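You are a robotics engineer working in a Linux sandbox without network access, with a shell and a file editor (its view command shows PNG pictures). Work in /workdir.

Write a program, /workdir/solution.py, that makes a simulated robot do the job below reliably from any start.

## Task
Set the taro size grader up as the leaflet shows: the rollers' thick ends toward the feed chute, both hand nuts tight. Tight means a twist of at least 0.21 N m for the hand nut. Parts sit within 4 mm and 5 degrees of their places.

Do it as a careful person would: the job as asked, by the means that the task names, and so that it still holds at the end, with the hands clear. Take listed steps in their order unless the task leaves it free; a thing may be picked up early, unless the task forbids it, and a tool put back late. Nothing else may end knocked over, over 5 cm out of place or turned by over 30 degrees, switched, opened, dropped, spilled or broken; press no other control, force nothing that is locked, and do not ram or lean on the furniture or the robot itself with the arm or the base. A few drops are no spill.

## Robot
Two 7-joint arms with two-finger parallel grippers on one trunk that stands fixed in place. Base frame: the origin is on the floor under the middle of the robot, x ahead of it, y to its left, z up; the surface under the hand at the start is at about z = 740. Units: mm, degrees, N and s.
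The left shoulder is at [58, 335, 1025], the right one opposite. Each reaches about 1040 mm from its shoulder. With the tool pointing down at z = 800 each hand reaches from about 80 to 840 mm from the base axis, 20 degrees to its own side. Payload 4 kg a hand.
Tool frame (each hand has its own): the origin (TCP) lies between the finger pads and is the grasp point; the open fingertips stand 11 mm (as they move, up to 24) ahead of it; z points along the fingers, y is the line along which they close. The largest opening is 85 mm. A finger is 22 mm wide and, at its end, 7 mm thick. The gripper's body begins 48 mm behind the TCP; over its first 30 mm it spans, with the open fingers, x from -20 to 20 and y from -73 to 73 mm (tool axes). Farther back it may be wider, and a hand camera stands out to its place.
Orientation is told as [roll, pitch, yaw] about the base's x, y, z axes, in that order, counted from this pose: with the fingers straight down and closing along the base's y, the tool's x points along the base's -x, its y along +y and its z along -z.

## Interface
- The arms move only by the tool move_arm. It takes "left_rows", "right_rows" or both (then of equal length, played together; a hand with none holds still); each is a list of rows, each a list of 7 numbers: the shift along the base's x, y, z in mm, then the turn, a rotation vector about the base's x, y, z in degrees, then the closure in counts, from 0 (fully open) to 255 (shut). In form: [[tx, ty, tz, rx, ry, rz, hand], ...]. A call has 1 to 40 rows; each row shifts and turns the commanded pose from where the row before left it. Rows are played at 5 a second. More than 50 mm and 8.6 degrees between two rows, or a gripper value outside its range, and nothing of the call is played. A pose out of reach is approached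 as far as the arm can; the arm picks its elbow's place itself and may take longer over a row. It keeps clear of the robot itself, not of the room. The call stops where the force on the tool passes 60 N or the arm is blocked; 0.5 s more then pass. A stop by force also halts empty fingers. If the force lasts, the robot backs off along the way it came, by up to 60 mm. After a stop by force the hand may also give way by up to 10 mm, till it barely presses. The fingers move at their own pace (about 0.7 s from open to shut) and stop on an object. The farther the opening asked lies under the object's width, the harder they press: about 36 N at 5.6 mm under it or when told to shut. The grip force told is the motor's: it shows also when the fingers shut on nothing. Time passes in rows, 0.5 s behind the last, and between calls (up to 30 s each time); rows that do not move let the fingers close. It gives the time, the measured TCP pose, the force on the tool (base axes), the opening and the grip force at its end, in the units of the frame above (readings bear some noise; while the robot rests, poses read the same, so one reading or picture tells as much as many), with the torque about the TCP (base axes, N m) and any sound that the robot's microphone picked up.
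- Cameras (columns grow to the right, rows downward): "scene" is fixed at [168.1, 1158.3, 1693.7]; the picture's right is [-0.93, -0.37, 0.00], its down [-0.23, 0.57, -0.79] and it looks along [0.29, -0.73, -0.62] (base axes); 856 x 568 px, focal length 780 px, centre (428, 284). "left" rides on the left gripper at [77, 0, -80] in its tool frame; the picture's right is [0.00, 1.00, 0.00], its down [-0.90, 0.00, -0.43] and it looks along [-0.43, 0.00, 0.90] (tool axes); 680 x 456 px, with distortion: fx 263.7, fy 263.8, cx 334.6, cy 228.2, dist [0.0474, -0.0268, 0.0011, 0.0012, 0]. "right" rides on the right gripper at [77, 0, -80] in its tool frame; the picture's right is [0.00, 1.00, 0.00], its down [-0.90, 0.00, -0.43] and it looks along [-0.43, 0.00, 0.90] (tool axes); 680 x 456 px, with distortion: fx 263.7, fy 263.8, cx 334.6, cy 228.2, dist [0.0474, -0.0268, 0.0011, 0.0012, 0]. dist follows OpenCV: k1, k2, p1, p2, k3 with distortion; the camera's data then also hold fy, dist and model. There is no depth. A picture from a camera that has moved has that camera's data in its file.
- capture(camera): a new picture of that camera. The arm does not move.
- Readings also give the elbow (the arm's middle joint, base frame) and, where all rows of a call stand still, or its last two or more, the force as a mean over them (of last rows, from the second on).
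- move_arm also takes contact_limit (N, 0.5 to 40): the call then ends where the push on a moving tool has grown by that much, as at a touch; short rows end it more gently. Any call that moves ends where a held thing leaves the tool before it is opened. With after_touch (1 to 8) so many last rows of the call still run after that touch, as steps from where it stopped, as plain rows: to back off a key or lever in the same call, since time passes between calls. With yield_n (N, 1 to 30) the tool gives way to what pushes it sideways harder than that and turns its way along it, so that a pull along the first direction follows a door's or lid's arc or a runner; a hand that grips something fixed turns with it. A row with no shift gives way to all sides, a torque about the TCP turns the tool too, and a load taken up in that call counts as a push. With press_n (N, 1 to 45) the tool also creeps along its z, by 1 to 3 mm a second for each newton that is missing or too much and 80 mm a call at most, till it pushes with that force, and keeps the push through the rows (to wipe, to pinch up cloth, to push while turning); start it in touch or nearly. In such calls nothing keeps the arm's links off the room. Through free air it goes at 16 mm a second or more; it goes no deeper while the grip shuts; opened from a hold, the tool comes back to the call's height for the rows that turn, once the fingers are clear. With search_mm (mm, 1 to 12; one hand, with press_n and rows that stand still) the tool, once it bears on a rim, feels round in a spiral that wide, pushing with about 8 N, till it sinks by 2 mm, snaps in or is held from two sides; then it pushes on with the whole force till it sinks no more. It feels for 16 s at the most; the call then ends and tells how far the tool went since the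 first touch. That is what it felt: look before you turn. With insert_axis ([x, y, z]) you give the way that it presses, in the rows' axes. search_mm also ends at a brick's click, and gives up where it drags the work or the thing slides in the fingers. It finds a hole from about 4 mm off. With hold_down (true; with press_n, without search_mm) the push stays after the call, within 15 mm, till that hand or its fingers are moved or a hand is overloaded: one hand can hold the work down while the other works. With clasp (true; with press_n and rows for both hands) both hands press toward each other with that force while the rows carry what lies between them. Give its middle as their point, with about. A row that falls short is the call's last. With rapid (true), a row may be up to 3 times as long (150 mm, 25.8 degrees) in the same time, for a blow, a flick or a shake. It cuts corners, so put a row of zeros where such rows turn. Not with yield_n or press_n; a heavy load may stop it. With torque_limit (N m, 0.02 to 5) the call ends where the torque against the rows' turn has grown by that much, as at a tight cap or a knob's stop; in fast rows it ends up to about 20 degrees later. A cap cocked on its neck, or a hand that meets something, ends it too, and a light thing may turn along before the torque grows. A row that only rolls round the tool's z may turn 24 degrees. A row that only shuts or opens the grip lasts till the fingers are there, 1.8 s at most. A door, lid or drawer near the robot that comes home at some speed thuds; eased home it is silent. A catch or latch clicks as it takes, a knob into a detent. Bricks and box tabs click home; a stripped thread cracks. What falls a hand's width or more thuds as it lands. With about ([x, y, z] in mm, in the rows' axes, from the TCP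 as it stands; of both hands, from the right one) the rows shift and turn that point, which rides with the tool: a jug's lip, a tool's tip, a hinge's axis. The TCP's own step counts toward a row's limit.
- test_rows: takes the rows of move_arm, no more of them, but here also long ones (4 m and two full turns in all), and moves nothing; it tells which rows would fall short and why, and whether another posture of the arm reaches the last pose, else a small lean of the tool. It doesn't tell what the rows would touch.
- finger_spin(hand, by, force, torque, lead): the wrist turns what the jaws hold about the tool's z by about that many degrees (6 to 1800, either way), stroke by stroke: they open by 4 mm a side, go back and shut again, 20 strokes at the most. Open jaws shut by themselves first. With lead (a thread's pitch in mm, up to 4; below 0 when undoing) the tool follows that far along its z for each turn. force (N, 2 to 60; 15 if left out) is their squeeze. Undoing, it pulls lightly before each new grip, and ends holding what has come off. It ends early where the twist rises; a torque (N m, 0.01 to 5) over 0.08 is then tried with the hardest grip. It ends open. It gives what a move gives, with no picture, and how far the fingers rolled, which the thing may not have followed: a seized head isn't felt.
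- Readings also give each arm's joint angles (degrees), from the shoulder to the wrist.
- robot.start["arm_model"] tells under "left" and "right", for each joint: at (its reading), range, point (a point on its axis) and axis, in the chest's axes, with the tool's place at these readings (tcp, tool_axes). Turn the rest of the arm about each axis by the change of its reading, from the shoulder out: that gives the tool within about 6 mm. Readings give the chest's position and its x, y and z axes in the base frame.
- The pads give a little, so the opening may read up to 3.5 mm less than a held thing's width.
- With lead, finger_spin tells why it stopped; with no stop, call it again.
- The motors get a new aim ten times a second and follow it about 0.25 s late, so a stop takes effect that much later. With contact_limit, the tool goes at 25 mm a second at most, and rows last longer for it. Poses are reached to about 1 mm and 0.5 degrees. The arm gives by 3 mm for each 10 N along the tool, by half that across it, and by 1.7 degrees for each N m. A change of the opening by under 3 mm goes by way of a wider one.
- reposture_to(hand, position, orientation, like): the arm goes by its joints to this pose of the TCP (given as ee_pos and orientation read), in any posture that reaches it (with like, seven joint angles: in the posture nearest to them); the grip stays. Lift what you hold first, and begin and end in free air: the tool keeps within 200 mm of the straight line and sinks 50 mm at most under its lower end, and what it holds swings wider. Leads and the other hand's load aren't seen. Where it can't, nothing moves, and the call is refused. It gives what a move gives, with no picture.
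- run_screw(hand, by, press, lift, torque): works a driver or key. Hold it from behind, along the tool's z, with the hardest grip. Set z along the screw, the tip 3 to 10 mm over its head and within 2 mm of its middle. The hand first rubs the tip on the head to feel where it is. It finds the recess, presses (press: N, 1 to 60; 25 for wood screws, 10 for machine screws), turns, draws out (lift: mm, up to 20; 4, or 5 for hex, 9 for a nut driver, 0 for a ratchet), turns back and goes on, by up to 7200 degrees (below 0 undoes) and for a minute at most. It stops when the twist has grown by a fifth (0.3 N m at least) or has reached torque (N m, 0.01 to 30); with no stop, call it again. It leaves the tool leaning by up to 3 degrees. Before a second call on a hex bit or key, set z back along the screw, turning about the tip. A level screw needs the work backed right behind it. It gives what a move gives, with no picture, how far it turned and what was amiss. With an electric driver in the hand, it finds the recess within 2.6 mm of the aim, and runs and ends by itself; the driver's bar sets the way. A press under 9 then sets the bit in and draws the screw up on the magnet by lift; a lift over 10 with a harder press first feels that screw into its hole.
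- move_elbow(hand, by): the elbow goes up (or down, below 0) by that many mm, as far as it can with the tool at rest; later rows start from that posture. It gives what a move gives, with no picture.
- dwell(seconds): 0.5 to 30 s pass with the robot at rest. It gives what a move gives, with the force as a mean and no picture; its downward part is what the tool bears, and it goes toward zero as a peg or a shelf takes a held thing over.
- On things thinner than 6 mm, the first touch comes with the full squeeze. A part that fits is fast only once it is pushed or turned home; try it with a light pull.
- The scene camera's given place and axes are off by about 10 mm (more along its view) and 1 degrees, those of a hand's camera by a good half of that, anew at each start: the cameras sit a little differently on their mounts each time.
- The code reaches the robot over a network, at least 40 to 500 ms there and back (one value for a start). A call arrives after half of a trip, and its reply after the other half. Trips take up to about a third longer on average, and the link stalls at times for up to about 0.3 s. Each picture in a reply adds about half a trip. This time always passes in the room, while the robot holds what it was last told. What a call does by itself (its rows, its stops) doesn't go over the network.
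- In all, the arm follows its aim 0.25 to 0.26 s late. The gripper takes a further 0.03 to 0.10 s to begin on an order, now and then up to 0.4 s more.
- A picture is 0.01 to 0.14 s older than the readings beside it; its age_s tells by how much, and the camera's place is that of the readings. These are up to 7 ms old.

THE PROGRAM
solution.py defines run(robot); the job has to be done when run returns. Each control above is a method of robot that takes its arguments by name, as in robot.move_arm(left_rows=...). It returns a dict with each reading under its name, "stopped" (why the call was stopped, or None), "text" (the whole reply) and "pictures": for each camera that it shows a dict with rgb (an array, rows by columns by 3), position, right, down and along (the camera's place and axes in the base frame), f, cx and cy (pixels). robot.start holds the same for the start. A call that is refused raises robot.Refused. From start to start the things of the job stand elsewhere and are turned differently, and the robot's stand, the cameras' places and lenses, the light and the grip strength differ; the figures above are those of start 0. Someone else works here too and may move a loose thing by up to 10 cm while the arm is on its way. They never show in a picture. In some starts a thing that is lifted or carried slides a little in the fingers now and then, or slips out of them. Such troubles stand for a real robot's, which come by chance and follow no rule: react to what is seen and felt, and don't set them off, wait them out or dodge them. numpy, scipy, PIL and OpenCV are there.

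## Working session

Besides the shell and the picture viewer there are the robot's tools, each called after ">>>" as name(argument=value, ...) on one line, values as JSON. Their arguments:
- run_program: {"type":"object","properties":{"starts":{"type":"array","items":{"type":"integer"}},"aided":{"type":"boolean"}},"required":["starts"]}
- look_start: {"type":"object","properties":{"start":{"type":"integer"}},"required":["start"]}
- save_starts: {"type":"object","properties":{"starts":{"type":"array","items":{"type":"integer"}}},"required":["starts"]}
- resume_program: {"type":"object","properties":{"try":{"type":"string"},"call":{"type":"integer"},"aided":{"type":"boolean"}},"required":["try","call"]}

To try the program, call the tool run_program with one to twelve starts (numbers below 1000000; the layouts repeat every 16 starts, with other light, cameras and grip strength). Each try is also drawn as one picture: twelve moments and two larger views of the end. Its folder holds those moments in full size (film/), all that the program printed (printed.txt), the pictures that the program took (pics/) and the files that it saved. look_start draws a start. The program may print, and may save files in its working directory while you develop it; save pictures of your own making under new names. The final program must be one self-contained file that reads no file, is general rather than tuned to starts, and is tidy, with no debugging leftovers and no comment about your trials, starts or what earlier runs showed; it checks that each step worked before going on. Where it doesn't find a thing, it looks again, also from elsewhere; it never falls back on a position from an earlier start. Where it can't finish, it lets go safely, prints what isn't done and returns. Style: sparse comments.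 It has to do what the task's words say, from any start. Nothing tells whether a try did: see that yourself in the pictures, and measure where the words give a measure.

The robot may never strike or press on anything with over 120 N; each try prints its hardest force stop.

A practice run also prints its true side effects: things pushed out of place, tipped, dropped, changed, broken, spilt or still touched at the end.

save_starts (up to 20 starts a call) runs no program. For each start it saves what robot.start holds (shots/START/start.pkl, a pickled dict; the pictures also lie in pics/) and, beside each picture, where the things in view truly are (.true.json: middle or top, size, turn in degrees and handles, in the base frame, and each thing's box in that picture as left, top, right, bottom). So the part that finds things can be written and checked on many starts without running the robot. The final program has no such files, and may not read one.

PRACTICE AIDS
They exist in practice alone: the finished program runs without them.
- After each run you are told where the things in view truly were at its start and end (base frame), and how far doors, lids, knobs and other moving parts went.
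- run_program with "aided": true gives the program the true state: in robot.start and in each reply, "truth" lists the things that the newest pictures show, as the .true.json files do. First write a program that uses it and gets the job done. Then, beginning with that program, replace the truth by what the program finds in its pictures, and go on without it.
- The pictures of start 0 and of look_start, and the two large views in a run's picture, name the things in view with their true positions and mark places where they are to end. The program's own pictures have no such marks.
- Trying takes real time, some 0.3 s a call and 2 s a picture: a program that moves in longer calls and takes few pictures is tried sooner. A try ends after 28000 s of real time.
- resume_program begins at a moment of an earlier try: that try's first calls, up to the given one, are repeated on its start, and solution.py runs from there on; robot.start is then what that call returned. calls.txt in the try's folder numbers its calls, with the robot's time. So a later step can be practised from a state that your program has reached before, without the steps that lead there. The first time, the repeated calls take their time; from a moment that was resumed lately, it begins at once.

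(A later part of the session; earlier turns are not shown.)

```bash
cd /workdir; cat src/g_scene.py src/h_plan.py
```

```text
# ---------------------------------------------------------------- what stands where

SURE, FAIR = 0.8, 0.52
COARSE, FINE = (16, 10, 6, 4, 2.5, 2), (4, 2.5, 2, 2)
AS_BOLTED = np.array([0.5, 0.5, 0.3, 0.01, 0.01, 0.08])
HELD_FAST = np.array([0.25, 0.3, 0.25, 0.3, 0.3, 0.3])
SLID = np.array([6, 0.4, 6, 0.8, 8, 0.8])
SLIDES = ([(x, z, 0) for z in (0, 5, 10, 15) for x in (0, 6, -6)]
          + [(0, z, angle) for angle in (7, -7, 15, -15, 28, -28) for z in (0, 8)])
SET_DOWN = np.array([5, 5, 3, 3, 3, 5.0])
SEATED = np.array([1.5, 1.5, 1, 1, 1, 1.0])
Rating = namedtuple("Rating", "score pose")


def better(first, second):
    return second if second.score > first.score else first


class Setback(Exception):
    """A step did not work out and has to be planned anew."""


class Surprise(Setback):
    """Things have been moved."""


class Scene:
    def __init__(self, graders):
        """Each arm sees the grader at a slightly different place."""
        grader = graders["left"] @ twist(untwist(inv(graders["left"]) @ graders["right"]) / 2)
        self.graders, self.grader, self.limits = graders, grader, None
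        self.sights, self.walls, self.rest, self.doubted = [(GRADER, grader)], [], [], []
        self.steps = [[Part(kind, grader @ goal) for kind, goal in step] for step in STEPS]
        self.parts = [part for step in self.steps for part in step]

    def blockers(self, without=None):
        return self.sights + [(p.model, p.pose) for p in self.parts if p is not without and p.pose is not None]

    def obstacles(self, without=None):
        return self.blockers(without) + self.rest + self.walls

    def fixtures(self):
        return self.sights + self.rest + self.walls

    def goal_for(self, part, hand):
        return self.graders[hand] @ inv(self.grader) @ part.goal

    def missing(self):
        return [part for part in self.parts if part.pose is None]

    def find_surroundings(self, views):
        leaflet = find_leaflet(best_views(LEAFLET, self.grader @ at(x=130), views, [], 6), self.grader)
        if leaflet is not None:
            self.sights = [(GRADER, self.grader), (LEAFLET, leaflet)]
        self.limits = find_bench(views, self.grader, self.sights)
        self.walls = [(WALL, self.grader @ at(x=self.limits[1, 0])),
                      (WALL, self.grader @ at(y=self.limits[0, 1], yaw=-90))]
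        return leaflet is not None

    def rate(self, part, pose, views, spread, reaches, most_views=3):
        """Fits the part near this pose; gives how well it agrees with the pictures, and the pose."""
        blockers = self.blockers(part)
        views = best_views(part.model, pose, views, blockers, most_views)
        found = fit(part.model, pose, views, spread, reaches, blockers)
        contrast = colour_contrast(part.model, found.pose, views, blockers)
        trace('  rate', part.kind.name, len(reaches), untwist(found.pose), 'm %.2f w %.2f c %.2f n %d' % (found.match, found.weakest, contrast, found.count), 'delta', untwist(inv(pose) @ found.pose))
        return Rating((found.match + found.weakest + contrast) / 3 * (found.count > 15), found.pose)

    def measure(self, part, guesses, views, spread=ON_TABLE):
        """The best fit of the part from these guesses."""
        best, views = Rating(0, guesses[0]), best_views(part.model, guesses[0], views, self.blockers(part))
        for guess in guesses:
            if best.score < SURE:
                best = better(best, self.rate(part, guess, views, spread, COARSE))
        for guess in [guesses[0]] + [moved(best.pose, 3 * side) for side in (X, -X, Y, -Y)]:
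            if 0.3 < best.score < SURE:
                best = better(best, self.rate(part, guess, views, spread, FINE))
        return best

    def confirm(self, part, view):
        """Measures a part anew, and loses track of loose ones that are gone. Tells whether all is as it was."""
        guesses = [part.pose @ slip for slip in part.kind.mistaken] if part.lies_flat() else [part.pose]
        found = self.measure(part, guesses, [view], ON_TABLE if part.lies_flat() else SEATED)
        gone = [other for other in self.parts if other is not part and self.has_gone(other, view)]
        shift = part.shift_to(found.pose)
        if found.score > FAIR:
            part.pose = found.pose
        elif self.found_there_again(part):
            shift = 0
        else:
            gone.append(part)
        for other in gone:
            other.lose()
        return shift < 6 and not gone

    def found_there_again(self, part):
        """Whether the part was missed at this very place before, and yet was then seen there from other sides."""
        others = [place for place in self.doubted if norm(place - part.centre()) > 4]
        again = len(others) < len(self.doubted)
        self.doubted = others if again else others + [part.centre()]
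        return again

    def has_gone(self, part, view):
        if part.fitted or part.pose is None:
            return False
        outline = view.silhouette(part.model.solids, part.pose)
        shown = outline * view.unhidden(self.blockers(part))
        if shown.sum() < max(300, 0.6 * outline.sum()):
            return False
        share = view.likeness(part.model.colour_name)[shown > 0].mean()
        trace('  there', part.kind.name, '%.2f' % share, shown.sum())
        return share < 0.2 and not self.found_there_again(part)

    def verify(self, part, views):
        """Tells whether a part sits in its place; else notes where it is, if it is near."""
        close = self.rate(part, part.pose, views, SEATED, FINE)
        if close.score < SURE:
            loose = self.rate(part, part.pose, views, SET_DOWN, COARSE)
            close = loose if loose.score > close.score + 0.05 else close
        if close.score < 0.45:
            part.lose()
            return False
        shift, part.pose = part.shift_to(close.pose), part.pose if part.shift_to(close.pose) < 3.5 else close.pose
        trace('VERIFY', part.kind.name, '%.2f %.1f' % (close.score, shift))
        return shift < 3.5

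    def seat(self, part, hand, view):
        """The part's place as this hand sees it from close by."""
        found = fit(GRADER, self.graders[hand], [view], AS_BOLTED, (3, 2, 2), self.blockers()[1:], at(*part.goal[:3, 3]))
        trace('   local grader', (found.pose @ inv(self.grader) @ part.goal - part.goal)[:3, 3], 'prior', (self.graders[hand] @ inv(self.grader) @ part.goal - part.goal)[:3, 3], found.match, found.count)
        return (found.pose if found.match > 0.5 else self.graders[hand]) @ inv(self.grader) @ part.goal

    def in_hand(self, part, view, pads):
        """Where a held part is: it can slide between the pads and turn about the line between them."""
        blockers = self.blockers(part)
        fast = fit(part.model, part.pose, [view], HELD_FAST, (3, 2, 2), blockers, pads, judged=SLID)
        trace('  fast', part.kind.name, untwist(inv(part.pose) @ fast.pose), 'm %.2f w %.2f n %d c %.2f' % fast[1:])

        def merit(found):
            shown = min(1, (found.count + 1) / (0.75 * fast.count + 1))
            return (found.closeness + found.weakest / 2) * shown - part.shift_to(found.pose) / 250

        best, to_beat = fast, merit(fast) + 0.05
        for x, z, angle in SLIDES:
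            if to_beat < 1.3:
                guess = pads @ twist(np.array([x, 0, z, 0, angle, 0])) @ inv(pads) @ part.pose
                slid = fit(part.model, guess, [view], SLID, (6, 4, 3, 2, 2), blockers, pads)
                if merit(slid) > to_beat:
                    best, to_beat = slid, merit(slid)
        if best is not fast: trace('  slid', part.kind.name, untwist(inv(part.pose) @ best.pose), 'm %.2f w %.2f n %d c %.2f' % best[1:])
        return best.pose if best.match > 0.5 else None

    def find_lying(self, part, rest, views):
        model, blockers = part.model, self.blockers()
        for guess in footprints(model, rest, views, [view.unhidden(blockers) for view in views], self.grader, self.limits):
            if gap(model, guess, blockers, 0) > -6:
                found = self.measure(part, [guess @ slip for slip in part.kind.mistaken], views)
                if found.score > FAIR and gap(model, found.pose, blockers, 0) > -4:
                    return found
        return Rating(0, None)

    def find_tumbled(self, part, views, around):
        """Looks for a part that has fallen over or lies on other things."""
        def tried_before(pose):
            marks = [carry(pose @ alike, part.kind.marks) for alike in part.kind.alike]
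            return any(norm(marks - carry(other, part.kind.marks), axis=2).max(1).min() < 6
                       and max((inv(other) @ pose @ alike)[2, 2] for alike in part.kind.alike) > 0.9 for other in tried)

        best, tried, model, blockers = Rating(0, None), [], part.model, self.blockers()
        spread = np.r_[FREE[:3], np.sqrt((model.high - model.low) ** 2 @ (1 - np.eye(3))) / 20]
        for guess in tumbled_poses(model, views, blockers, around):
            if len(tried) < 14 and best.score < SURE and not tried_before(guess):
                tried.append(guess)
                rough = fit(model, guess, best_views(model, guess, views, blockers, 4), spread, COARSE[:4], blockers,
                            guess @ at(*model.centre))
                found = self.rate(part, rough.pose, views, FREE, FINE, 4)
                room = gap(model, found.pose, blockers, carry(found.pose, model.corners)[:, 2].min() - TABLE)
                if room > -4 and gap(model, found.pose, self.rest, room) < 5:
                    best = better(best, found)
        return best

    def search(self, views, around=None):
        """Looks for the parts whose place is not known; round the given point, however they lie."""
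        for part in sorted(self.missing(), key=lambda p: (p.kind is BAR) + 2 * (p.kind is NUT)):
            best, enough = Rating(0, None), FAIR if around is None else SURE
            for rest in part.kind.rests:
                best = best if best.score > enough else better(best, self.find_lying(part, rest, views))
            if around is not None and best.score < SURE:
                near = part.last_pose[2, 3] > TABLE + 3 and part.last_pose is not part.goal
                tumbled = self.measure(part, [part.last_pose, part.goal], views, SET_DOWN) if near else best
                tumbled = tumbled if tumbled.score > SURE else better(tumbled, self.find_tumbled(part, views, around))
                best = tumbled if tumbled.score > best.score + 0.06 else best
            part.pose = best.pose if best.score > FAIR else None
        rollers = [part.pose for part in self.parts if part.kind is ROLLER and part.pose is not None]
        if len(rollers) == 2 and all(abs(T[2] - ROLLER.rests[0][2] - (0, 0, 0, TABLE)).max() < 0.01 for T in rollers):
            self.rest = [(ROLLER_REST, at(*sum(rollers)[:2, 3] / 2, TABLE, heading(rollers[0][:, 0])))]

    def way_up(self, part):
        """The direction in which a part comes free of what is round it."""
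        if any(norm(carry(p.goal, p.model.centre) - part.centre()) < 30 for p in self.parts if p.kind is part.kind):
            return Z
        obstacles = self.blockers(part)

        def room(direction):
            return min(gap(part.model, moved(part.pose, direction * s), obstacles, 1) for s in (8, 16, 30, 50, 80, 120))

        slanting = [unit(carry(at(yaw=yaw), X * slope) + Z) for slope in (0.6, 2) for yaw in range(0, 360, 45)]
        return Z if room(Z) > 0 else max([Z] + slanting, key=room)


# ---------------------------------------------------------------- planning

Move = namedtuple("Move", "arm grasp source target")
ABOVE_LOOSE_THINGS = TABLE + 64
OPEN_AIR, WIDE_BERTH = 12.0, 18.0


def cheapest(options, extra):
    """The option with the least cost, of (cost, option) pairs whose extra cost is dear to work out."""
    best = (np.inf, None)
    for cost, option in sorted(options, key=lambda pair: pair[0]):
        if cost >= best[0]:
            break
        best = min(best, (cost + extra(option), option), key=lambda pair: pair[0])
    return best


def points_down(pose, grasp, least=0.55):
    return pose[2, :3] @ grasp.tool[:3, 2] < -least


def let_go_opening(grasp):
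    return round(grasp.width + 7)


class Hand:
    """A gripper, with the load (model, pose in the tool's frame) that it may hold, among obstacles."""

    def __init__(self, arm, obstacles, *openings, load=None):
        self.arm, self.obstacles, self.load = arm, obstacles + arm.neighbour, load
        self.bodies = [(hand_model(width), SAME) for width in set(map(round, openings))] + ([load] if load else [])

    def bottom(self, T):
        return min(carry(T @ grip, model.corners)[:, 2].min() for model, grip in self.bodies)

    def room(self, T, enough=OPEN_AIR):
        posture = self.arm.posture(T)
        links = np.vstack([along_line(posture.elbow, posture.wrist, 30), along_line(posture.wrist, T[:3, 3], 30)[:3]])
        for model, pose in self.obstacles:
            enough = min(enough, model.clearance(carry(inv(pose), links), 120) - 55)
        for model, grip in self.bodies:
            enough = gap(model, T @ grip, self.obstacles, enough)
        return enough

    def in_the_open(self, T):
        return self.bottom(T) > ABOVE_LOOSE_THINGS and self.room(T) >= OPEN_AIR

    def way_out(self, T, direction, least=30):
        """The first pose on a straight line from T that is in the open."""
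        for distance in np.arange(least, 240, 10):
            out = self.arm.within_reach(moved(T, direction * distance))
            if self.in_the_open(out):
                return out
        return None

    def crowding(self, T, out, least):
        """What it costs to go from T to out; infinite with less room than least."""
        room = OPEN_AIR
        for pose in [T] + glide(T, out, step=16)[:-1]:
            room = self.room(pose, room)
            if room < least:
                return np.inf
        return ((OPEN_AIR - room) / 6) ** 2

    def route(self, goal):
        """A path that clears everything, and carries a load no higher than it must."""
        usual = [(0, 100, 200)] if self.load else [(0,), (100,), (200,)]
        for berth, bows in itertools.product((WIDE_BERTH, OPEN_AIR), usual + [(300, -80)]):
            options = list(filter(None, (self.path(goal, bow, berth) for bow in bows)))
            if options:
                return min(options, key=lambda path: sum(self.bottom(T) - TABLE - 30 for T in path))
        raise Setback("no clear way for the hand")

    def path(self, goal, bow, berth):
        """A glide that swings toward the robot by bow and rises over what is in the way."""
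        arm, start = self.arm, self.arm.aim
        ends = [(self.room(T, berth), T[:3, 3]) for T in (start, goal)]
        line = [start] + arm.sweep(start, goal)
        share = np.linspace(0, 1, len(line))
        line = [moved(T, -X * bow * np.sin(np.pi * s)) for T, s in zip(line, share)]
        line = [start] + [T for a, b in zip(line, line[1:]) for T in glide(a, b, step=30)]

        def raised(T, z):
            return arm.within_reach(moved(T, (0, 0, z - T[2, 3])))

        def clear(T, spare=1):
            margin = min(berth, *(room + norm(T[:3, 3] - end) / 6 for room, end in ends)) - spare
            return arm.posture(T).span > SHORTEST_SPAN - 10 and self.room(T, berth) >= margin

        heights = []
        for k, T in enumerate(line):
            z = T[2, 3] + ABOVE_LOOSE_THINGS - self.bottom(T)
            heights.append(z if self.load and 0 < k < len(line) - 1 else max(z, T[2, 3]))
        heights = np.array(heights)
        while heights.max() < TABLE + 460:
            profile = np.minimum(np.maximum.accumulate(heights), np.maximum.accumulate(heights[::-1])[::-1])
            steps = np.cumsum([0] + [norm((a - b)[:2, 3]) + 4 for a, b in zip(line, line[1:])])
            profile = (profile - 1.5 * abs(steps[:, None] - steps)).max(1)
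            poses = [raised(T, z) for T, z in zip(line, profile)]
            blocked = [k for k, T in enumerate(poses) if not clear(T) or not clear(glide(poses[max(k - 1, 0)], T, step=16)[0])]
            if not blocked:
                path = [T for a, b in zip([start] + poses, poses + [goal]) for T in glide(a, b, step=36)]
                return path if all(clear(T, 4) for T in path) else None
            for k in blocked:
                heights[k] = profile[k] + 15
                while heights[k] < TABLE + 460 and not clear(raised(line[k], heights[k])):
                    heights[k] += 15
                heights[max(k - 1, 0)] = max(heights[max(k - 1, 0)], heights[k] - 20)
        return None


def viewpoint(arm, scene, centre, distance, earlier):
    """A pose from which the hand's camera sees a point, and from another side than in the earlier views."""
    hand, options = Hand(arm, scene.obstacles(), 85), []
    sides = [unit(view.pose()[:3, 3] - centre) for view in earlier]
    for yaw, tilt, extra in itertools.product(range(0, 360, 30), (25, 10, -10), (0, 50)):
        T = arm.within_reach(pointing(centre, yaw) @ turn(Y, -tilt) @ at(-25, 0, -distance - extra))
        eye = (T @ CAMERA_MOUNT)[:3, 3]
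        apart = min((angle_between(eye - centre, side) for side in sides), default=45)
        cost = arm.strain(T) / 2 + abs(arm.posture(T).roll - arm.roll) / 120 + extra / 60 + max(45 - apart, 0) / 8
        options.append((cost, (T, eye)))

    def hindrance(option):
        T, eye = option
        if not hand.in_the_open(T):
            return np.inf
        return 5 * any(model.hides(carry(inv(pose), centre[None] + 8 * Z), carry(inv(pose), eye))[0] for model, pose in scene.sights)

    best = cheapest(options, hindrance)[1]
    return best and best[0]


class Planner:
    """Chooses arm and grasp for one part, and a place to change them if no single one will do."""

    def __init__(self, scene, arms, part, obstacles=None):
        self.scene, self.arms, self.part = scene, arms, part
        self.obstacles = scene.obstacles(part) if obstacles is None else obstacles
        self.known, self.up = {}, scene.way_up(part)

    def crowding(self, arm, grasp, pose, taking, lift=Z):
        opening, tool = (grasp.opening, pose @ grasp.taking) if taking else (let_go_opening(grasp), pose @ grasp.tool)
        key = (arm.hand, opening, taking, (tool.round(1) + 0.0).tobytes())
            self.known[key] = np.inf
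            empty = Hand(arm, self.obstacles + [(self.part.model, pose)] * taking, opening)
            shut = Hand(arm, self.obstacles, grasp.width)
            loaded = Hand(arm, self.obstacles, grasp.width, load=(self.part.model, inv(grasp.tool)))
            least = 2 if taking else 1.5
            if min(empty.bottom(tool), shut.bottom(tool)) > TABLE + 0.8 and empty.room(tool) >= least:
                back, up = empty.way_out(tool, -tool[:3, 2]), loaded.way_out(tool, lift)
                if back is not None and up is not None and arm.strain(up) < np.inf:
                    self.known[key] = (empty.crowding(tool, back, least) + shut.crowding(moved(tool, 4 * lift), up, 1) / 4
                                       + (angle_between(up[:3, 2], tool[:3, 2]) / 2) ** 2)

    def can_put(self, arm, grasp, target):
        tool = target @ grasp.tool
        hand = Hand(arm, self.obstacles, grasp.width)
        return (hand.room(tool) > -2 and hand.bottom(tool) > TABLE - 2
                and angle_between(arm.within_reach(tool)[:3, 2], tool[:3, 2]) < 2.5)

    def sources(self, arm, grasp):
        """The ways in which the arm can reach the part with this grasp."""
        poses = [self.part.pose @ alike for alike in self.part.kind.alike]
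        options = [(arm.strain(pose @ grasp.taking, 50), pose) for pose in poses if points_down(pose, grasp)]
        return [(cost + self.part.reluctance(arm, grasp), pose) for cost, pose in options if cost < np.inf]

    def seatings(self):
        upright = [g for g in self.part.kind.grasps if self.part.kind is not NUT or g.tool[2, 2] < -0.999]
        options = [(grasp.cost + arm.strain(self.part.goal @ grasp.tool, 30), Move(arm, grasp, None, self.part.goal))
                   for arm in self.arms for grasp in upright]
        return [option for option in options if option[0] < np.inf]

    def direct(self):
        options = [(cost + more, move._replace(source=pose)) for cost, move in self.seatings()
                   for more, pose in self.sources(move.arm, move.grasp)]

        def extra(move):
            cost = self.crowding(move.arm, move.grasp, move.target, False)
            return cost if cost == np.inf else cost + self.crowding(move.arm, move.grasp, move.source, True, self.up)

        return cheapest(options, extra)

    def best_few(self, options, taking, count):
        found = []
        for cost, move in sorted(options, key=lambda pair: pair[0]):
            if len(found) >= count and cost > found[count - 1][0]:
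                break
            pose = move.source if taking else move.target
            tool = pose @ move.grasp.taking
            if not any(move.arm is other.arm and norm(tool - same) < 0.01 for _, other, same in found):
                cost += self.crowding(move.arm, move.grasp, pose, taking, self.up if taking else Z)
                if cost < np.inf:
                    found = sorted(found + [(cost, move, tool)], key=lambda entry: entry[0])
        return [entry[:2] for entry in found[:count]]

    def takings(self, count=5, stand=None):
        """The best ways to take the part; with a stand, those from which it can be set down so."""
        kind = self.part.kind
        grasps = [grasp for grasp in kind.grasps + kind.rescues if stand is None or points_down(stand, grasp, 0.68)]
        return [pair for arm in self.arms for pair in self.best_few(
            [(grasp.cost + cost, Move(arm, grasp, pose, None)) for grasp in grasps
             for cost, pose in self.sources(arm, grasp)], True, count)]

    def free_places(self):
        """Bare spots on the bench in front of the robot, the handiest first."""
        scene, model = self.scene, self.part.model
        spots = level(np.mgrid[280:640:35, -420:460:35].reshape(2, -1).T, TABLE)
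        local = carry(inv(scene.grader), spots)[:, :2]
        border = model.radius + 30
        spots = spots[((local > scene.limits[0] + border) & (local < scene.limits[1] - border)).all(1)]
        detour = norm(spots - self.part.pose[:3, 3], axis=1) + 1.5 * norm(spots - self.part.goal[:3, 3], axis=1)
        narrow = min(model.high[:2] - model.low[:2]) / 2 + 30
        return [(cost / 400, spot) for cost, spot in sorted(zip(detour, spots.tolist()))
                if min(m.clearance(carry(inv(T), np.array([spot]) + 8 * Z), narrow) for m, T in self.obstacles) >= narrow]

    def place_between(self, firsts, lasts, rest):
        """The best of the first moves to a bare spot from which one of the last grasps can take the part."""
        def strained(moves, pose):
            options = [(cost + m.arm.strain(pose @ m.grasp.tool, 50), m._replace(target=pose))
                       for cost, m in moves if points_down(pose, m.grasp)]
            return min(options, key=lambda pair: pair[0], default=(np.inf if moves else 0.0, None))

        def extra(moves):
            first, last = moves
            if gap(self.part.model, first.target, self.obstacles, 30) < 30:
                return np.inf
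            return (self.crowding(first.arm, first.grasp, first.target, False)
                    + (self.crowding(last.arm, last.grasp, last.target, True) if last else 0))

        best, tried = (np.inf, None), 0
        spins = self.part.kind.alike[::1 + len(self.part.kind.alike) // 9]
        for cost, spot in self.free_places():
            options = []
            for pose in (at(*spot, yaw) @ rest for yaw in range(0, 360, 30)):
                first = strained(firsts, pose)
                last = min((strained(lasts, pose @ alike) for alike in spins), key=lambda pair: pair[0])
                options.append((cost + first[0] + last[0], (first[1], last[1])))
            found = cheapest([option for option in options if option[0] < best[0]], extra)
            if found[0] < best[0]:
                best = (found[0], found[1][0])
            tried += best[1] is not None
            if tried > 12:
                break
        return best

    def staged(self):
        """A move to a bare spot, upright if it can be, and else half way there."""
        kind = self.part.kind
        upright = max((self.part.pose @ alike)[2, 2] for alike in kind.alike) > 0.8
        for stand in kind.stands[:1 if upright else None]:
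            if stand is kind.stands[0]:
                lasts = self.best_few(self.seatings(), False, 8)
            else:
                lasts = [(0, Move(arm, g, None, None)) for arm in self.arms for g in kind.grasps if points_down(stand, g, 0.68)]
            firsts = self.takings(stand=stand)
            move = self.place_between(firsts, lasts, stand)[1] if firsts else None
            if move:
                return move
        return None

    def put_aside(self, arm, grasp):
        """A bare spot for a part that is held."""
        for stand in self.part.kind.stands:
            move = self.place_between([(0, Move(arm, grasp, None, None))], [], stand)[1]
            if move:
                return move.target
        raise Setback("there is nowhere to put it")
```

```bash
cd /workdir; cat src/e_arm.py src/d_search.py
```

```text
# ---------------------------------------------------------------- the arms

DOWN = turn(Y, 180)
UPPER_ARM, FOREARM, WRIST = 421.0, 314.5, 309.5
LONGEST_SPAN, SHORTEST_SPAN = 718.0, 265.0
HAND_SPACE = Model([box(-80, 120, -100, 100, -WRIST - 70, 35, drawn=False)])
FOREARM_SPACE = Model([box(-80, 80, -80, 80, -70, FOREARM + 70, drawn=False)])


def pointing(position, yaw, lean=(0.0, 0.0)):
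    """A tool pose: fingers down, turned by yaw, then leant by a level rotation vector."""
    return twist(np.r_[position, lean, 0]) @ at(yaw=yaw) @ DOWN


def yaw_and_lean(T):
    lean = unit(np.cross(-Z, T[:3, 2])) * angle_between(-Z, T[:3, 2])
    return heading((turn(lean, -1) @ T @ DOWN)[:3, 0]), lean[:2]


def glide(start, end, extra_yaw=0.0, step=45.0, turn_step=7.5):
    """Poses from after start up to end, along a straight line."""
    (yaw0, lean0), (yaw1, lean1) = yaw_and_lean(start), yaw_and_lean(end)
    shift, swing = end[:3, 3] - start[:3, 3], wrap(yaw1 - yaw0) + extra_yaw
    count = int(max(norm(shift) / step, np.hypot(swing, norm(lean1 - lean0)) / turn_step)) + 1
    return [pointing(start[:3, 3] + s * shift, yaw0 + s * swing, lean0 + s * (lean1 - lean0))
            for s in np.arange(1, count + 1) / count]


def closure_for(opening):
    return float(np.interp(opening, [0, 7.8, 18.5, 35.2, 52.4, 68.4, 85.3], [255, 230, 200, 150, 100, 50, 0]))


Posture = namedtuple("Posture", "elbow wrist span bend slack roll")


class Arm:
    def __init__(self, robot, hand):
        self.robot, self.hand, self.neighbour = robot, hand, []
        self.side = 1 if hand == "left" else -1
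        start = robot.start
        self.shoulder = np.add(start["chest position"], start["arm_model"][hand]["point"][1])
        self.parking = pointing((350, self.side * 400, 1000), 180)
        self.mount, self.bias, self.closure, self.doubt = np.zeros(7), np.zeros(3), 0.0, 0.0
        self.read(start)
        self.view(start)

    def read(self, reply, aim=None, length=0.0):
        """Takes in the readings, and weighs them against the aim: a long move lands less exactly than a short one."""
        value = lambda name: np.array(reply[f"{self.hand}_{name}"], float)
        self.pose = at(*value("ee_pos") + self.bias)
        self.pose[:3, :3] = Rotation.from_euler("xyz", value("orientation"), degrees=True).as_matrix() @ DOWN[:3, :3]
        self.opening, self.force, self.elbow = float(value("grip_width")), value("ft_force"), value("elbow")
        self.roll, self.flipped = 180 - self.side * value("joint angles")[6], value("joint angles")[5] < 0
        miss = None if aim is None else untwist(inv(self.pose) @ aim)
        if miss is None or norm(miss) > 4 + 0.03 * length:
            self.aim, self.doubt = self.pose, 0.6
        elif length > 0:
            scatter, self.doubt = (0.35 + 0.012 * length) ** 2, self.doubt + 0.03 + (0.001 * length) ** 2
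            kept = scatter / (scatter + self.doubt)
            self.aim, self.doubt = self.pose @ twist(miss * kept), self.doubt * kept
        return reply

    def view(self, reply):
        view = View(reply["pictures"][self.hand], self.mount, self.opening)
        correction = view.tool[:3, 3] - self.pose[:3, 3]
        self.bias, self.pose, self.aim = self.bias + correction, view.tool, moved(self.aim, correction)
        return view

    def look(self):
        return self.view(self.robot.capture(camera=self.hand))

    def posture(self, T):
        """The arm with its elbow up.

        Slack is how much farther out the tool can lean before the wrist flips; roll is 0 in the last joint's gap.
        """
        wrist = T[:3, 3] - WRIST * T[:3, 2]
        span, line = norm(wrist - self.shoulder), unit(wrist - self.shoulder)
        along = (UPPER_ARM ** 2 - FOREARM ** 2 + span ** 2) / (2 * span)
        elbow = self.shoulder + along * line + unit(Z - line * line[2]) * np.sqrt(max(UPPER_ARM ** 2 - along ** 2, 0))
        back = unit(elbow - wrist) @ T[:3, :3]
        upright = np.array([-Z, unit(line * (1, 1, 0))])
        slack = heading(upright @ (wrist - elbow)) - heading(upright @ T[:3, 2])
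        return Posture(elbow, wrist, span, np.degrees(np.arccos(-back[2])), slack, heading(back) % 360)

    def strain(self, T, lift=0.0):
        """How awkward a pose is, and the way up from it; infinite where it is out of reach."""
        low, high, lean = self.posture(T), self.posture(moved(T, (0, 0, lift))), angle_between(T[:3, 2], -Z)
        span, roll = max(low.span, high.span), max(abs(low.roll - 180), abs(high.roll - 180))
        across = -self.side * T[1, 3]
        if (span > LONGEST_SPAN or low.span < SHORTEST_SPAN or high.bend > 108 or low.slack < 10
                or roll > 152 or lean > 55 or across > 280):
            return np.inf
        excesses = lean / 25, (span - 680) / 25, (roll - 110) / 30, (across - 120) / 100, (22 - low.slack) / 10
        return sum(max(excess, 0) ** 2 for excess in excesses)

    def within_reach(self, T):
        """The pose, leant out or in as far as it takes to reach it."""
        for _ in range(50):
            posture = self.posture(T)
            lean = int(posture.span > LONGEST_SPAN + 2) - int(posture.slack < 8)
            if not lean:
                break
            T = spun(T, unit(np.cross(T[:3, 3] - self.shoulder, Z)), lean)
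        return T

    def rolls(self, poses):
        return np.unwrap([self.roll] + [self.posture(T).roll for T in poses], period=360)[1:]

    def sweep(self, start, end):
        """A glide that turns the way the last joint allows."""
        return glide(start, end, -360 * (self.rolls(glide(start, end))[-1] // 360))

    def play(self, poses, opening=None, rest=2, **options):
        """Moves through the poses. Returns why it was stopped, or None."""
        if opening is not None:
            self.closure = closure_for(opening)
        poses = [self.aim] + [T for a, b in zip([self.aim, *poses], poses) for T in glide(a, b, 0, 49, 8.4)]
        poses += poses[-1:] * rest
        for k in range(0, len(poses) - 1, 40):
            stretch, rows = poses[k:k + 41], []
            for a, b in zip(stretch, stretch[1:]):
                swing = Rotation.from_matrix(b[:3, :3] @ a[:3, :3].T).as_rotvec(degrees=True)
                rows.append(np.r_[b[:3, 3] - a[:3, 3], swing, self.closure].round(3).tolist())
            reply = self.robot.move_arm(**{f"{self.hand}_rows": rows}, **options)
            length = norm(np.array(rows)[:, :6], axis=1).sum()
            self.read(reply, None if reply["stopped"] or "press_n" in options else stretch[-1], length)
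            if reply["stopped"]:
                return reply["stopped"]
            if "out of reach" in reply["text"] and norm(untwist(inv(self.pose) @ stretch[-1])) > 6 + 0.02 * length:
                return "the arm fell short"
        return None

    def feel(self, goal, step=5.0, limit=6.0):
        """Goes straight to the goal, slowly, and stops at a touch."""
        return self.play(glide(self.aim, goal, step=step, turn_step=1.5), contact_limit=limit)

    def settle(self, goal, tolerance, reach=30.0):
        """Nudges the hand until all within this reach of it is over its place."""
        for _ in range(8):
            miss = untwist(self.pose @ inv(goal) @ at(*goal[:3, 3])) - np.r_[goal[:3, 3], 0, 0, 0]
            if norm(miss[:2]) + reach * np.radians(abs(miss[5])) < tolerance and norm(miss[2:5]) < 1.5:
                break
            stopped = self.play([moved(goal, (0, 0, 0.2 * (norm(self.aim - goal) < 0.15)))], contact_limit=6)
            if stopped:
                return stopped
        return None

    def press(self, force, height, **options):
        """Creeps straight down with a light push, until it meets something or is well below this height."""
        while self.pose[2, 3] > height - 2.5:
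            before = self.pose[2, 3]
            rows = int(np.clip(4 + 3.6 * (before - height + 1) / force, 6, 40))
            stopped = self.play([], rest=rows, press_n=force, insert_axis=[0, 0, -1], **options)
            if stopped or before - self.pose[2, 3] < 0.17 * force * (rows - 3):
                return stopped
        return None

    def holds(self, width):
        return abs(self.opening - width) < min(4, 0.6 * width)

    def unwind(self):
        """Goes to the parking place by its joints, into the usual posture."""
        angles = Rotation.from_matrix((self.parking @ DOWN)[:3, :3]).as_euler("xyz", degrees=True)
        self.read(self.robot.reposture_to(hand=self.hand, position=self.parking[:3, 3].tolist(),
                                          orientation=angles.tolist(), like=[0, 0, 0, 110, 0, 70, 0]))

    def body(self):
        """The hand and forearm at the parking place, as obstacles for the other arm."""
        elbow, wrist, *_ = self.posture(self.parking)
        swing = Rotation.align_vectors([elbow - wrist], [Z])[0].as_rotvec(degrees=True)
        return [(HAND_SPACE, self.parking), (FOREARM_SPACE, twist(np.r_[wrist, swing]))]

    def raise_elbow(self):
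        for _ in range(3):
            before, top = self.elbow, self.posture(self.pose).elbow
            if norm(before - top) < 55:
                return
            self.read(self.robot.move_elbow(hand=self.hand, by=200), self.aim, 400)
            if norm(self.elbow - before) < 10:
                return

    def travel(self, poses, opening=None, most_turn=90):
        """Plays a long path in stretches, since the elbow swings aside as the hand turns."""
        while poses:
            rolls = self.rolls(poses)
            count = max(2, (np.cumsum(abs(np.diff(rolls, prepend=rolls[0]))) <= most_turn).sum())
            count = len(poses) if len(poses) - count < 2 else count
            stretch, poses = poses[:count], poses[count:]
            stopped = self.play(stretch, opening, rest=0 if poses else 2)
            if stopped:
                return stopped
            self.raise_elbow()
        return None


# ---------------------------------------------------------------- finding things

CELL = 3.0
MAP = (400, 560)
PRINTED = [(50, 72), (-50, 60), (-130, 65), (-175, 65), (115, 125), (15, 125), (35, 197), (65, 202)]
BLANK = [(-50, 20), (-150, 20), (150, 20), (-50, 125), (50, 153), (150, 100), (-150, 103), (88, 80), (12, 88)]


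def map_plane(origin, z):
    """The grid on which pictures are laid flat, square to the grader."""
    return origin @ at(-CELL * MAP[0] / 2 - 90, -CELL * MAP[1] / 2, z) @ np.diag([CELL, CELL, 1, 1])


def find_grader(views):
    """Tries the frame on pairs of colour patches that lie as far apart as its labels do."""
    guesses = []
    for view in views:
        patches = []
        for grade in GRADES:
            mask = ((view.likeness(grade) > 0.5) * view.clear()).astype(np.uint8)
            mask = cv2.morphologyEx(mask, cv2.MORPH_CLOSE, np.ones((7, 7)))
            for outline in cv2.findContours(mask, cv2.RETR_EXTERNAL, cv2.CHAIN_APPROX_SIMPLE)[0]:
                flat = np.array([view.on_plane(uv, TABLE + BAY_FLOOR)[:2] for uv in outline[:, 0]], np.float32)
                middle, size, _ = cv2.minAreaRect(flat)
                if 50 < max(size) < 85 and 8 < min(size) < 26:
                    patches.append((bay(grade), np.array(middle)))
        for (y0, first), (y1, second) in itertools.combinations(patches, 2):
            if y1 > y0 and abs(norm(second - first) - (y1 - y0)) < 15:
                pose = at(*first, TABLE, heading(second - first) - 90) @ at(-LABEL_ROW, -y0)
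                guesses.append((y1 - y0, pose))
    guesses.sort(key=lambda guess: -guess[0])
    fits = [fit(GRADER, pose, views, reaches=(10, 6, 4, 4), tolerance=3) for _, pose in guesses[:2]]
    best = max(fits, key=lambda f: f.match, default=None)
    return best.pose if best and best.match > 0.45 else None


def find_leaflet(views, grader):
    """Slides the leaflet's pattern of drawings and blanks about behind the grader."""
    spots = carry(CARD, np.c_[np.zeros(len(PRINTED + BLANK)), PRINTED + BLANK])
    signs = np.r_[np.full(len(PRINTED), 1 / len(PRINTED)), np.full(len(BLANK), -1 / len(BLANK))]
    shifts = level(np.mgrid[85:300:6, -400:400:8].reshape(2, -1).T, 0)
    layers = [(v, cv2.blur(v.likeness("ink"), (7, 7)), v.unhidden([(GRADER, grader)])) for v in views]
    guesses = []
    for yaw in range(-30, 31, 3):
        points = carry(grader, shifts[:, None] + carry(at(yaw=yaw), spots))
        ink, seen = 0.2, 0.5
        for view, layer, usable in layers:
            uv = view.project(points)
            weight = sample(usable, uv)
            ink, seen = ink + weight * sample(layer, uv), seen + weight
        scores = ink / seen @ signs
        guesses.append((scores.max(), grader @ at(*shifts[scores.argmax()], yaw)))
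    score, pose = max(guesses, key=lambda guess: guess[0])
    return fit(LEAFLET, pose, views, ON_TABLE, (6, 4, 3), [(GRADER, grader)]).pose if score > 0.4 else None


def find_bench(views, grader, blockers):
    """The bench's extent in the grader's frame, from the dark lines along its edges."""
    plane, total, seen = map_plane(grader, 0), 0, 0
    for view in views:
        weight = view.flatten(view.unhidden(blockers), plane, MAP)
        total, seen = total + weight * view.flatten(view.rgb.mean(2), plane, MAP), seen + weight
    light = np.ma.masked_where(seen < 0.9, total / np.maximum(seen, 0.9))
    limits = np.zeros((2, 2))
    for axis, side in itertools.product((0, 1), (0, 1)):
        order = slice(None, None, 2 * side - 1)
        lines = (light if axis else light.T)[order]
        place = (map_plane(np.eye(4), 0)[axis, 3] + CELL * np.arange(MAP[axis]))[order]
        middle = lines[:, lines.shape[1] // 4:lines.shape[1] * 5 // 6]
        fall = np.ma.median(middle[:-3] - middle[3:], axis=1).filled(0)
        fall *= (place[:-3] * (2 * side - 1) > 310) & (middle[3:].count(1) > 60)
        limits[side, axis] = place[1 + np.argmax(fall > 0.6 * fall.max())]
    return limits


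def colour_contrast(model, pose, views, blockers):
    """By how much the model's colour is commoner within its outline than just outside it."""
    sums, counts = np.zeros(2), np.zeros(2)
    for view in views:
        eye, like = view.pose()[:3, 3], view.likeness(model.colour_name)
        body = view.silhouette([s for s in model.solids if s.colour], pose)
        ring = cv2.dilate(body, np.ones((17, 17))) - cv2.dilate(body, np.ones((5, 5)))
        ring = ring * view.unhidden([(m, T) for m, T in blockers if m.colour_name == model.colour_name])
        rows, columns = np.nonzero(body * view.clear())
        pixels = np.c_[columns, rows][::1 + len(rows) // 300]
        corners = carry(pose, model.frame[::3])
        nearest = corners[norm(pixels[:, None] - view.project(corners), axis=2).argmin(1)]
        points = eye + view.rays(pixels) * (norm(nearest - eye, axis=1, keepdims=True) - min(model.high - model.low))
        for other, other_pose in blockers:
            free = ~other.hides(carry(inv(other_pose), points), carry(inv(other_pose), eye))
            pixels, points = pixels[free], points[free]
        sums += like[pixels[:, 1], pixels[:, 0]].sum(), (like * ring).sum()
        counts += len(pixels), ring.sum()
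    inside, outside = sums / np.maximum(counts, 1)
    return inside - outside


def footprints(model, rest, views, masks, origin, limits):
    """Poses at which the model, resting so, fills a patch of its colour; the likeliest first."""
    corners = carry(rest, np.vstack([s.corners for s in model.solids if s.colour]))
    low, high = corners[:, 2].min(), corners[:, 2].max()
    boxy = np.mean(np.minimum(corners[:, 2] - low, high - corners[:, 2]) < 1) > 0.4
    heights = [0.9 * low + 0.1 * high, 0.1 * low + 0.9 * high] if boxy else [(low + high) / 2]
    first = np.maximum((limits[0] - map_plane(np.eye(4), 0)[:2, 3]) // CELL, 0)
    size = tuple(int(n) for n in (limits[1] - limits[0]) // CELL)
    planes, total, seen = [map_plane(origin, z) @ at(*first) for z in heights], 0, 0
    for view, mask in zip(views, masks):
        weight = np.min([view.flatten(mask, plane, size) for plane in planes], axis=0)
        like = np.min([view.flatten(view.likeness(model.colour_name), plane, size) for plane in planes], axis=0)
        total, seen = total + weight * like, seen + weight
    evidence = ((total + 0.03) / (seen + 0.1)).astype(np.float32)
    half, scores = int(norm(corners[:, :2], axis=1).max() / CELL) + 6, []
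    yaws = np.arange(0, 360, min(500 / model.radius, 30))
    for yaw in yaws:
        shape = np.zeros((2 * half + 1, 2 * half + 1), np.uint8)
        outline = cv2.convexHull(np.round((carry(at(yaw=yaw), corners)[:, :2] / CELL + half) * 8).astype(np.int32))
        cv2.fillConvexPoly(shape, outline, 1, shift=3)
        core, ring = cv2.erode(shape, np.ones((2, 2))), cv2.dilate(shape, np.ones((7, 7))) - shape
        kernel = (core / core.sum() - ring / ring.sum()).astype(np.float32)
        scores.append(cv2.filter2D(evidence, -1, kernel, borderType=cv2.BORDER_CONSTANT))
    best, guesses = np.max(scores, axis=0), []
    while best.max() > 0.3 and len(guesses) < 4:
        row, column = np.unravel_index(best.argmax(), best.shape)
        x, y, _ = carry(map_plane(np.eye(4), 0), np.r_[first + (column, row), 0])
        guesses.append(origin @ at(x, y, 0, yaws[np.argmax([s[row, column] for s in scores])]) @ rest)
        shape = np.round(carry(inv(planes[0]) @ guesses[-1] @ inv(rest), corners)[:, :2]).astype(np.int32)
        cv2.fillConvexPoly(best, cv2.convexHull(shape), 0)
        cv2.circle(best, (int(column), int(row)), 8, 0, -1)
    return guesses


def colour_cloud(colour, views, blockers, plane, shape):
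    """For the cells above a plane, how much they look like the colour from all sides."""
    total, seen = np.zeros((2, *shape[::-1]), np.float32)
    for view in views:
        layers = np.dstack([view.likeness(colour), view.clear(), view.relief(blockers, colour)]).astype(np.float32)
        for k in range(shape[2]):
            like, clear, ground = cv2.split(view.flatten(layers, plane @ at(z=k), shape[:2]))
            weight = clear * (ground < (plane @ at(z=k))[2, 3])
            total[k] += weight * like
            seen[k] += weight
    return ((total / (seen + 0.5)) ** 3).T


def tumbled_poses(model, views, blockers, around):
    """Poses of any tilt and height at which the model fills a cloud of its colour; likely and level ones first."""
    cell, half = np.clip(min(model.high - model.low) / 4, 2.5, 5), 170 + model.radius
    plane = at(around[0] - half, around[1] - half, TABLE + 1) @ np.diag([cell, cell, cell, 1])
    shape = (int(2 * half / cell), int(2 * half / cell), int(220 / cell))
    cloud = colour_cloud(model.colour_name, views, blockers, plane, shape)
    cells, dice = np.argwhere(cloud > 0.2), np.random.default_rng(0)
    if len(cells) < 20:
        return []
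    points = dice.uniform(model.low - 12, model.high + 12, (4000, 3))
    distance = np.min([solid.distance(points) for solid in model.solids if solid.colour], axis=0)
    body, halo = (points[chosen][:60] - model.centre for chosen in (distance < 0, (distance > 5) & (distance < 12)))
    probes = np.vstack([body, halo]).T / cell
    signs = np.r_[np.full(len(body), 1 / len(body)), np.full(len(halo), -0.7 / len(halo))]

    def score(turns, places):
        filled = map_coordinates(cloud, (turns @ probes + places[..., None]).swapaxes(0, 1), order=1) @ signs
        return filled + 0.25 * ((turns[:, 2] ** 4).sum(1) - 1)

    turns = Rotation.from_quat(dice.normal(size=(20000, 4))).as_matrix()
    odds = cloud[tuple(cells.T)].astype(float) ** 2
    places = dice.choice(cells, len(turns), p=odds / odds.sum()) - turns @ body[0] / cell
    scores = score(turns, places)
    turns, places, scores = (values[np.argsort(-scores)[:200]] for values in (turns, places, scores))
    for size in np.geomspace(12, 1, 150):
        spin = dice.normal(size=places.shape) * size / np.sqrt((body ** 2).mean(0) @ (1 - np.eye(3))) / 2
        new = turns @ Rotation.from_rotvec(spin).as_matrix(), places + dice.normal(size=places.shape) * size / cell / 2
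        new += (score(*new),)
        improved = new[2] > scores
        for values, fresh in zip((turns, places, scores), new):
            values[improved] = fresh[improved]
    return [twist(np.r_[carry(plane, places[k]), Rotation.from_matrix(turns[k]).as_rotvec(degrees=True)])
            @ at(*-model.centre) for k in np.argsort(-scores) if scores[k] > 0.05]


def best_views(model, pose, views, blockers, count=3):
    """The views that show the most of a thing."""
    def shown(view):
        return len(visible_edges(view, model, pose, blockers)[0]) / norm(view.pose()[:3, 3] - pose[:3, 3])

    return sorted(views, key=shown)[-count:] if len(views) > count else views
```

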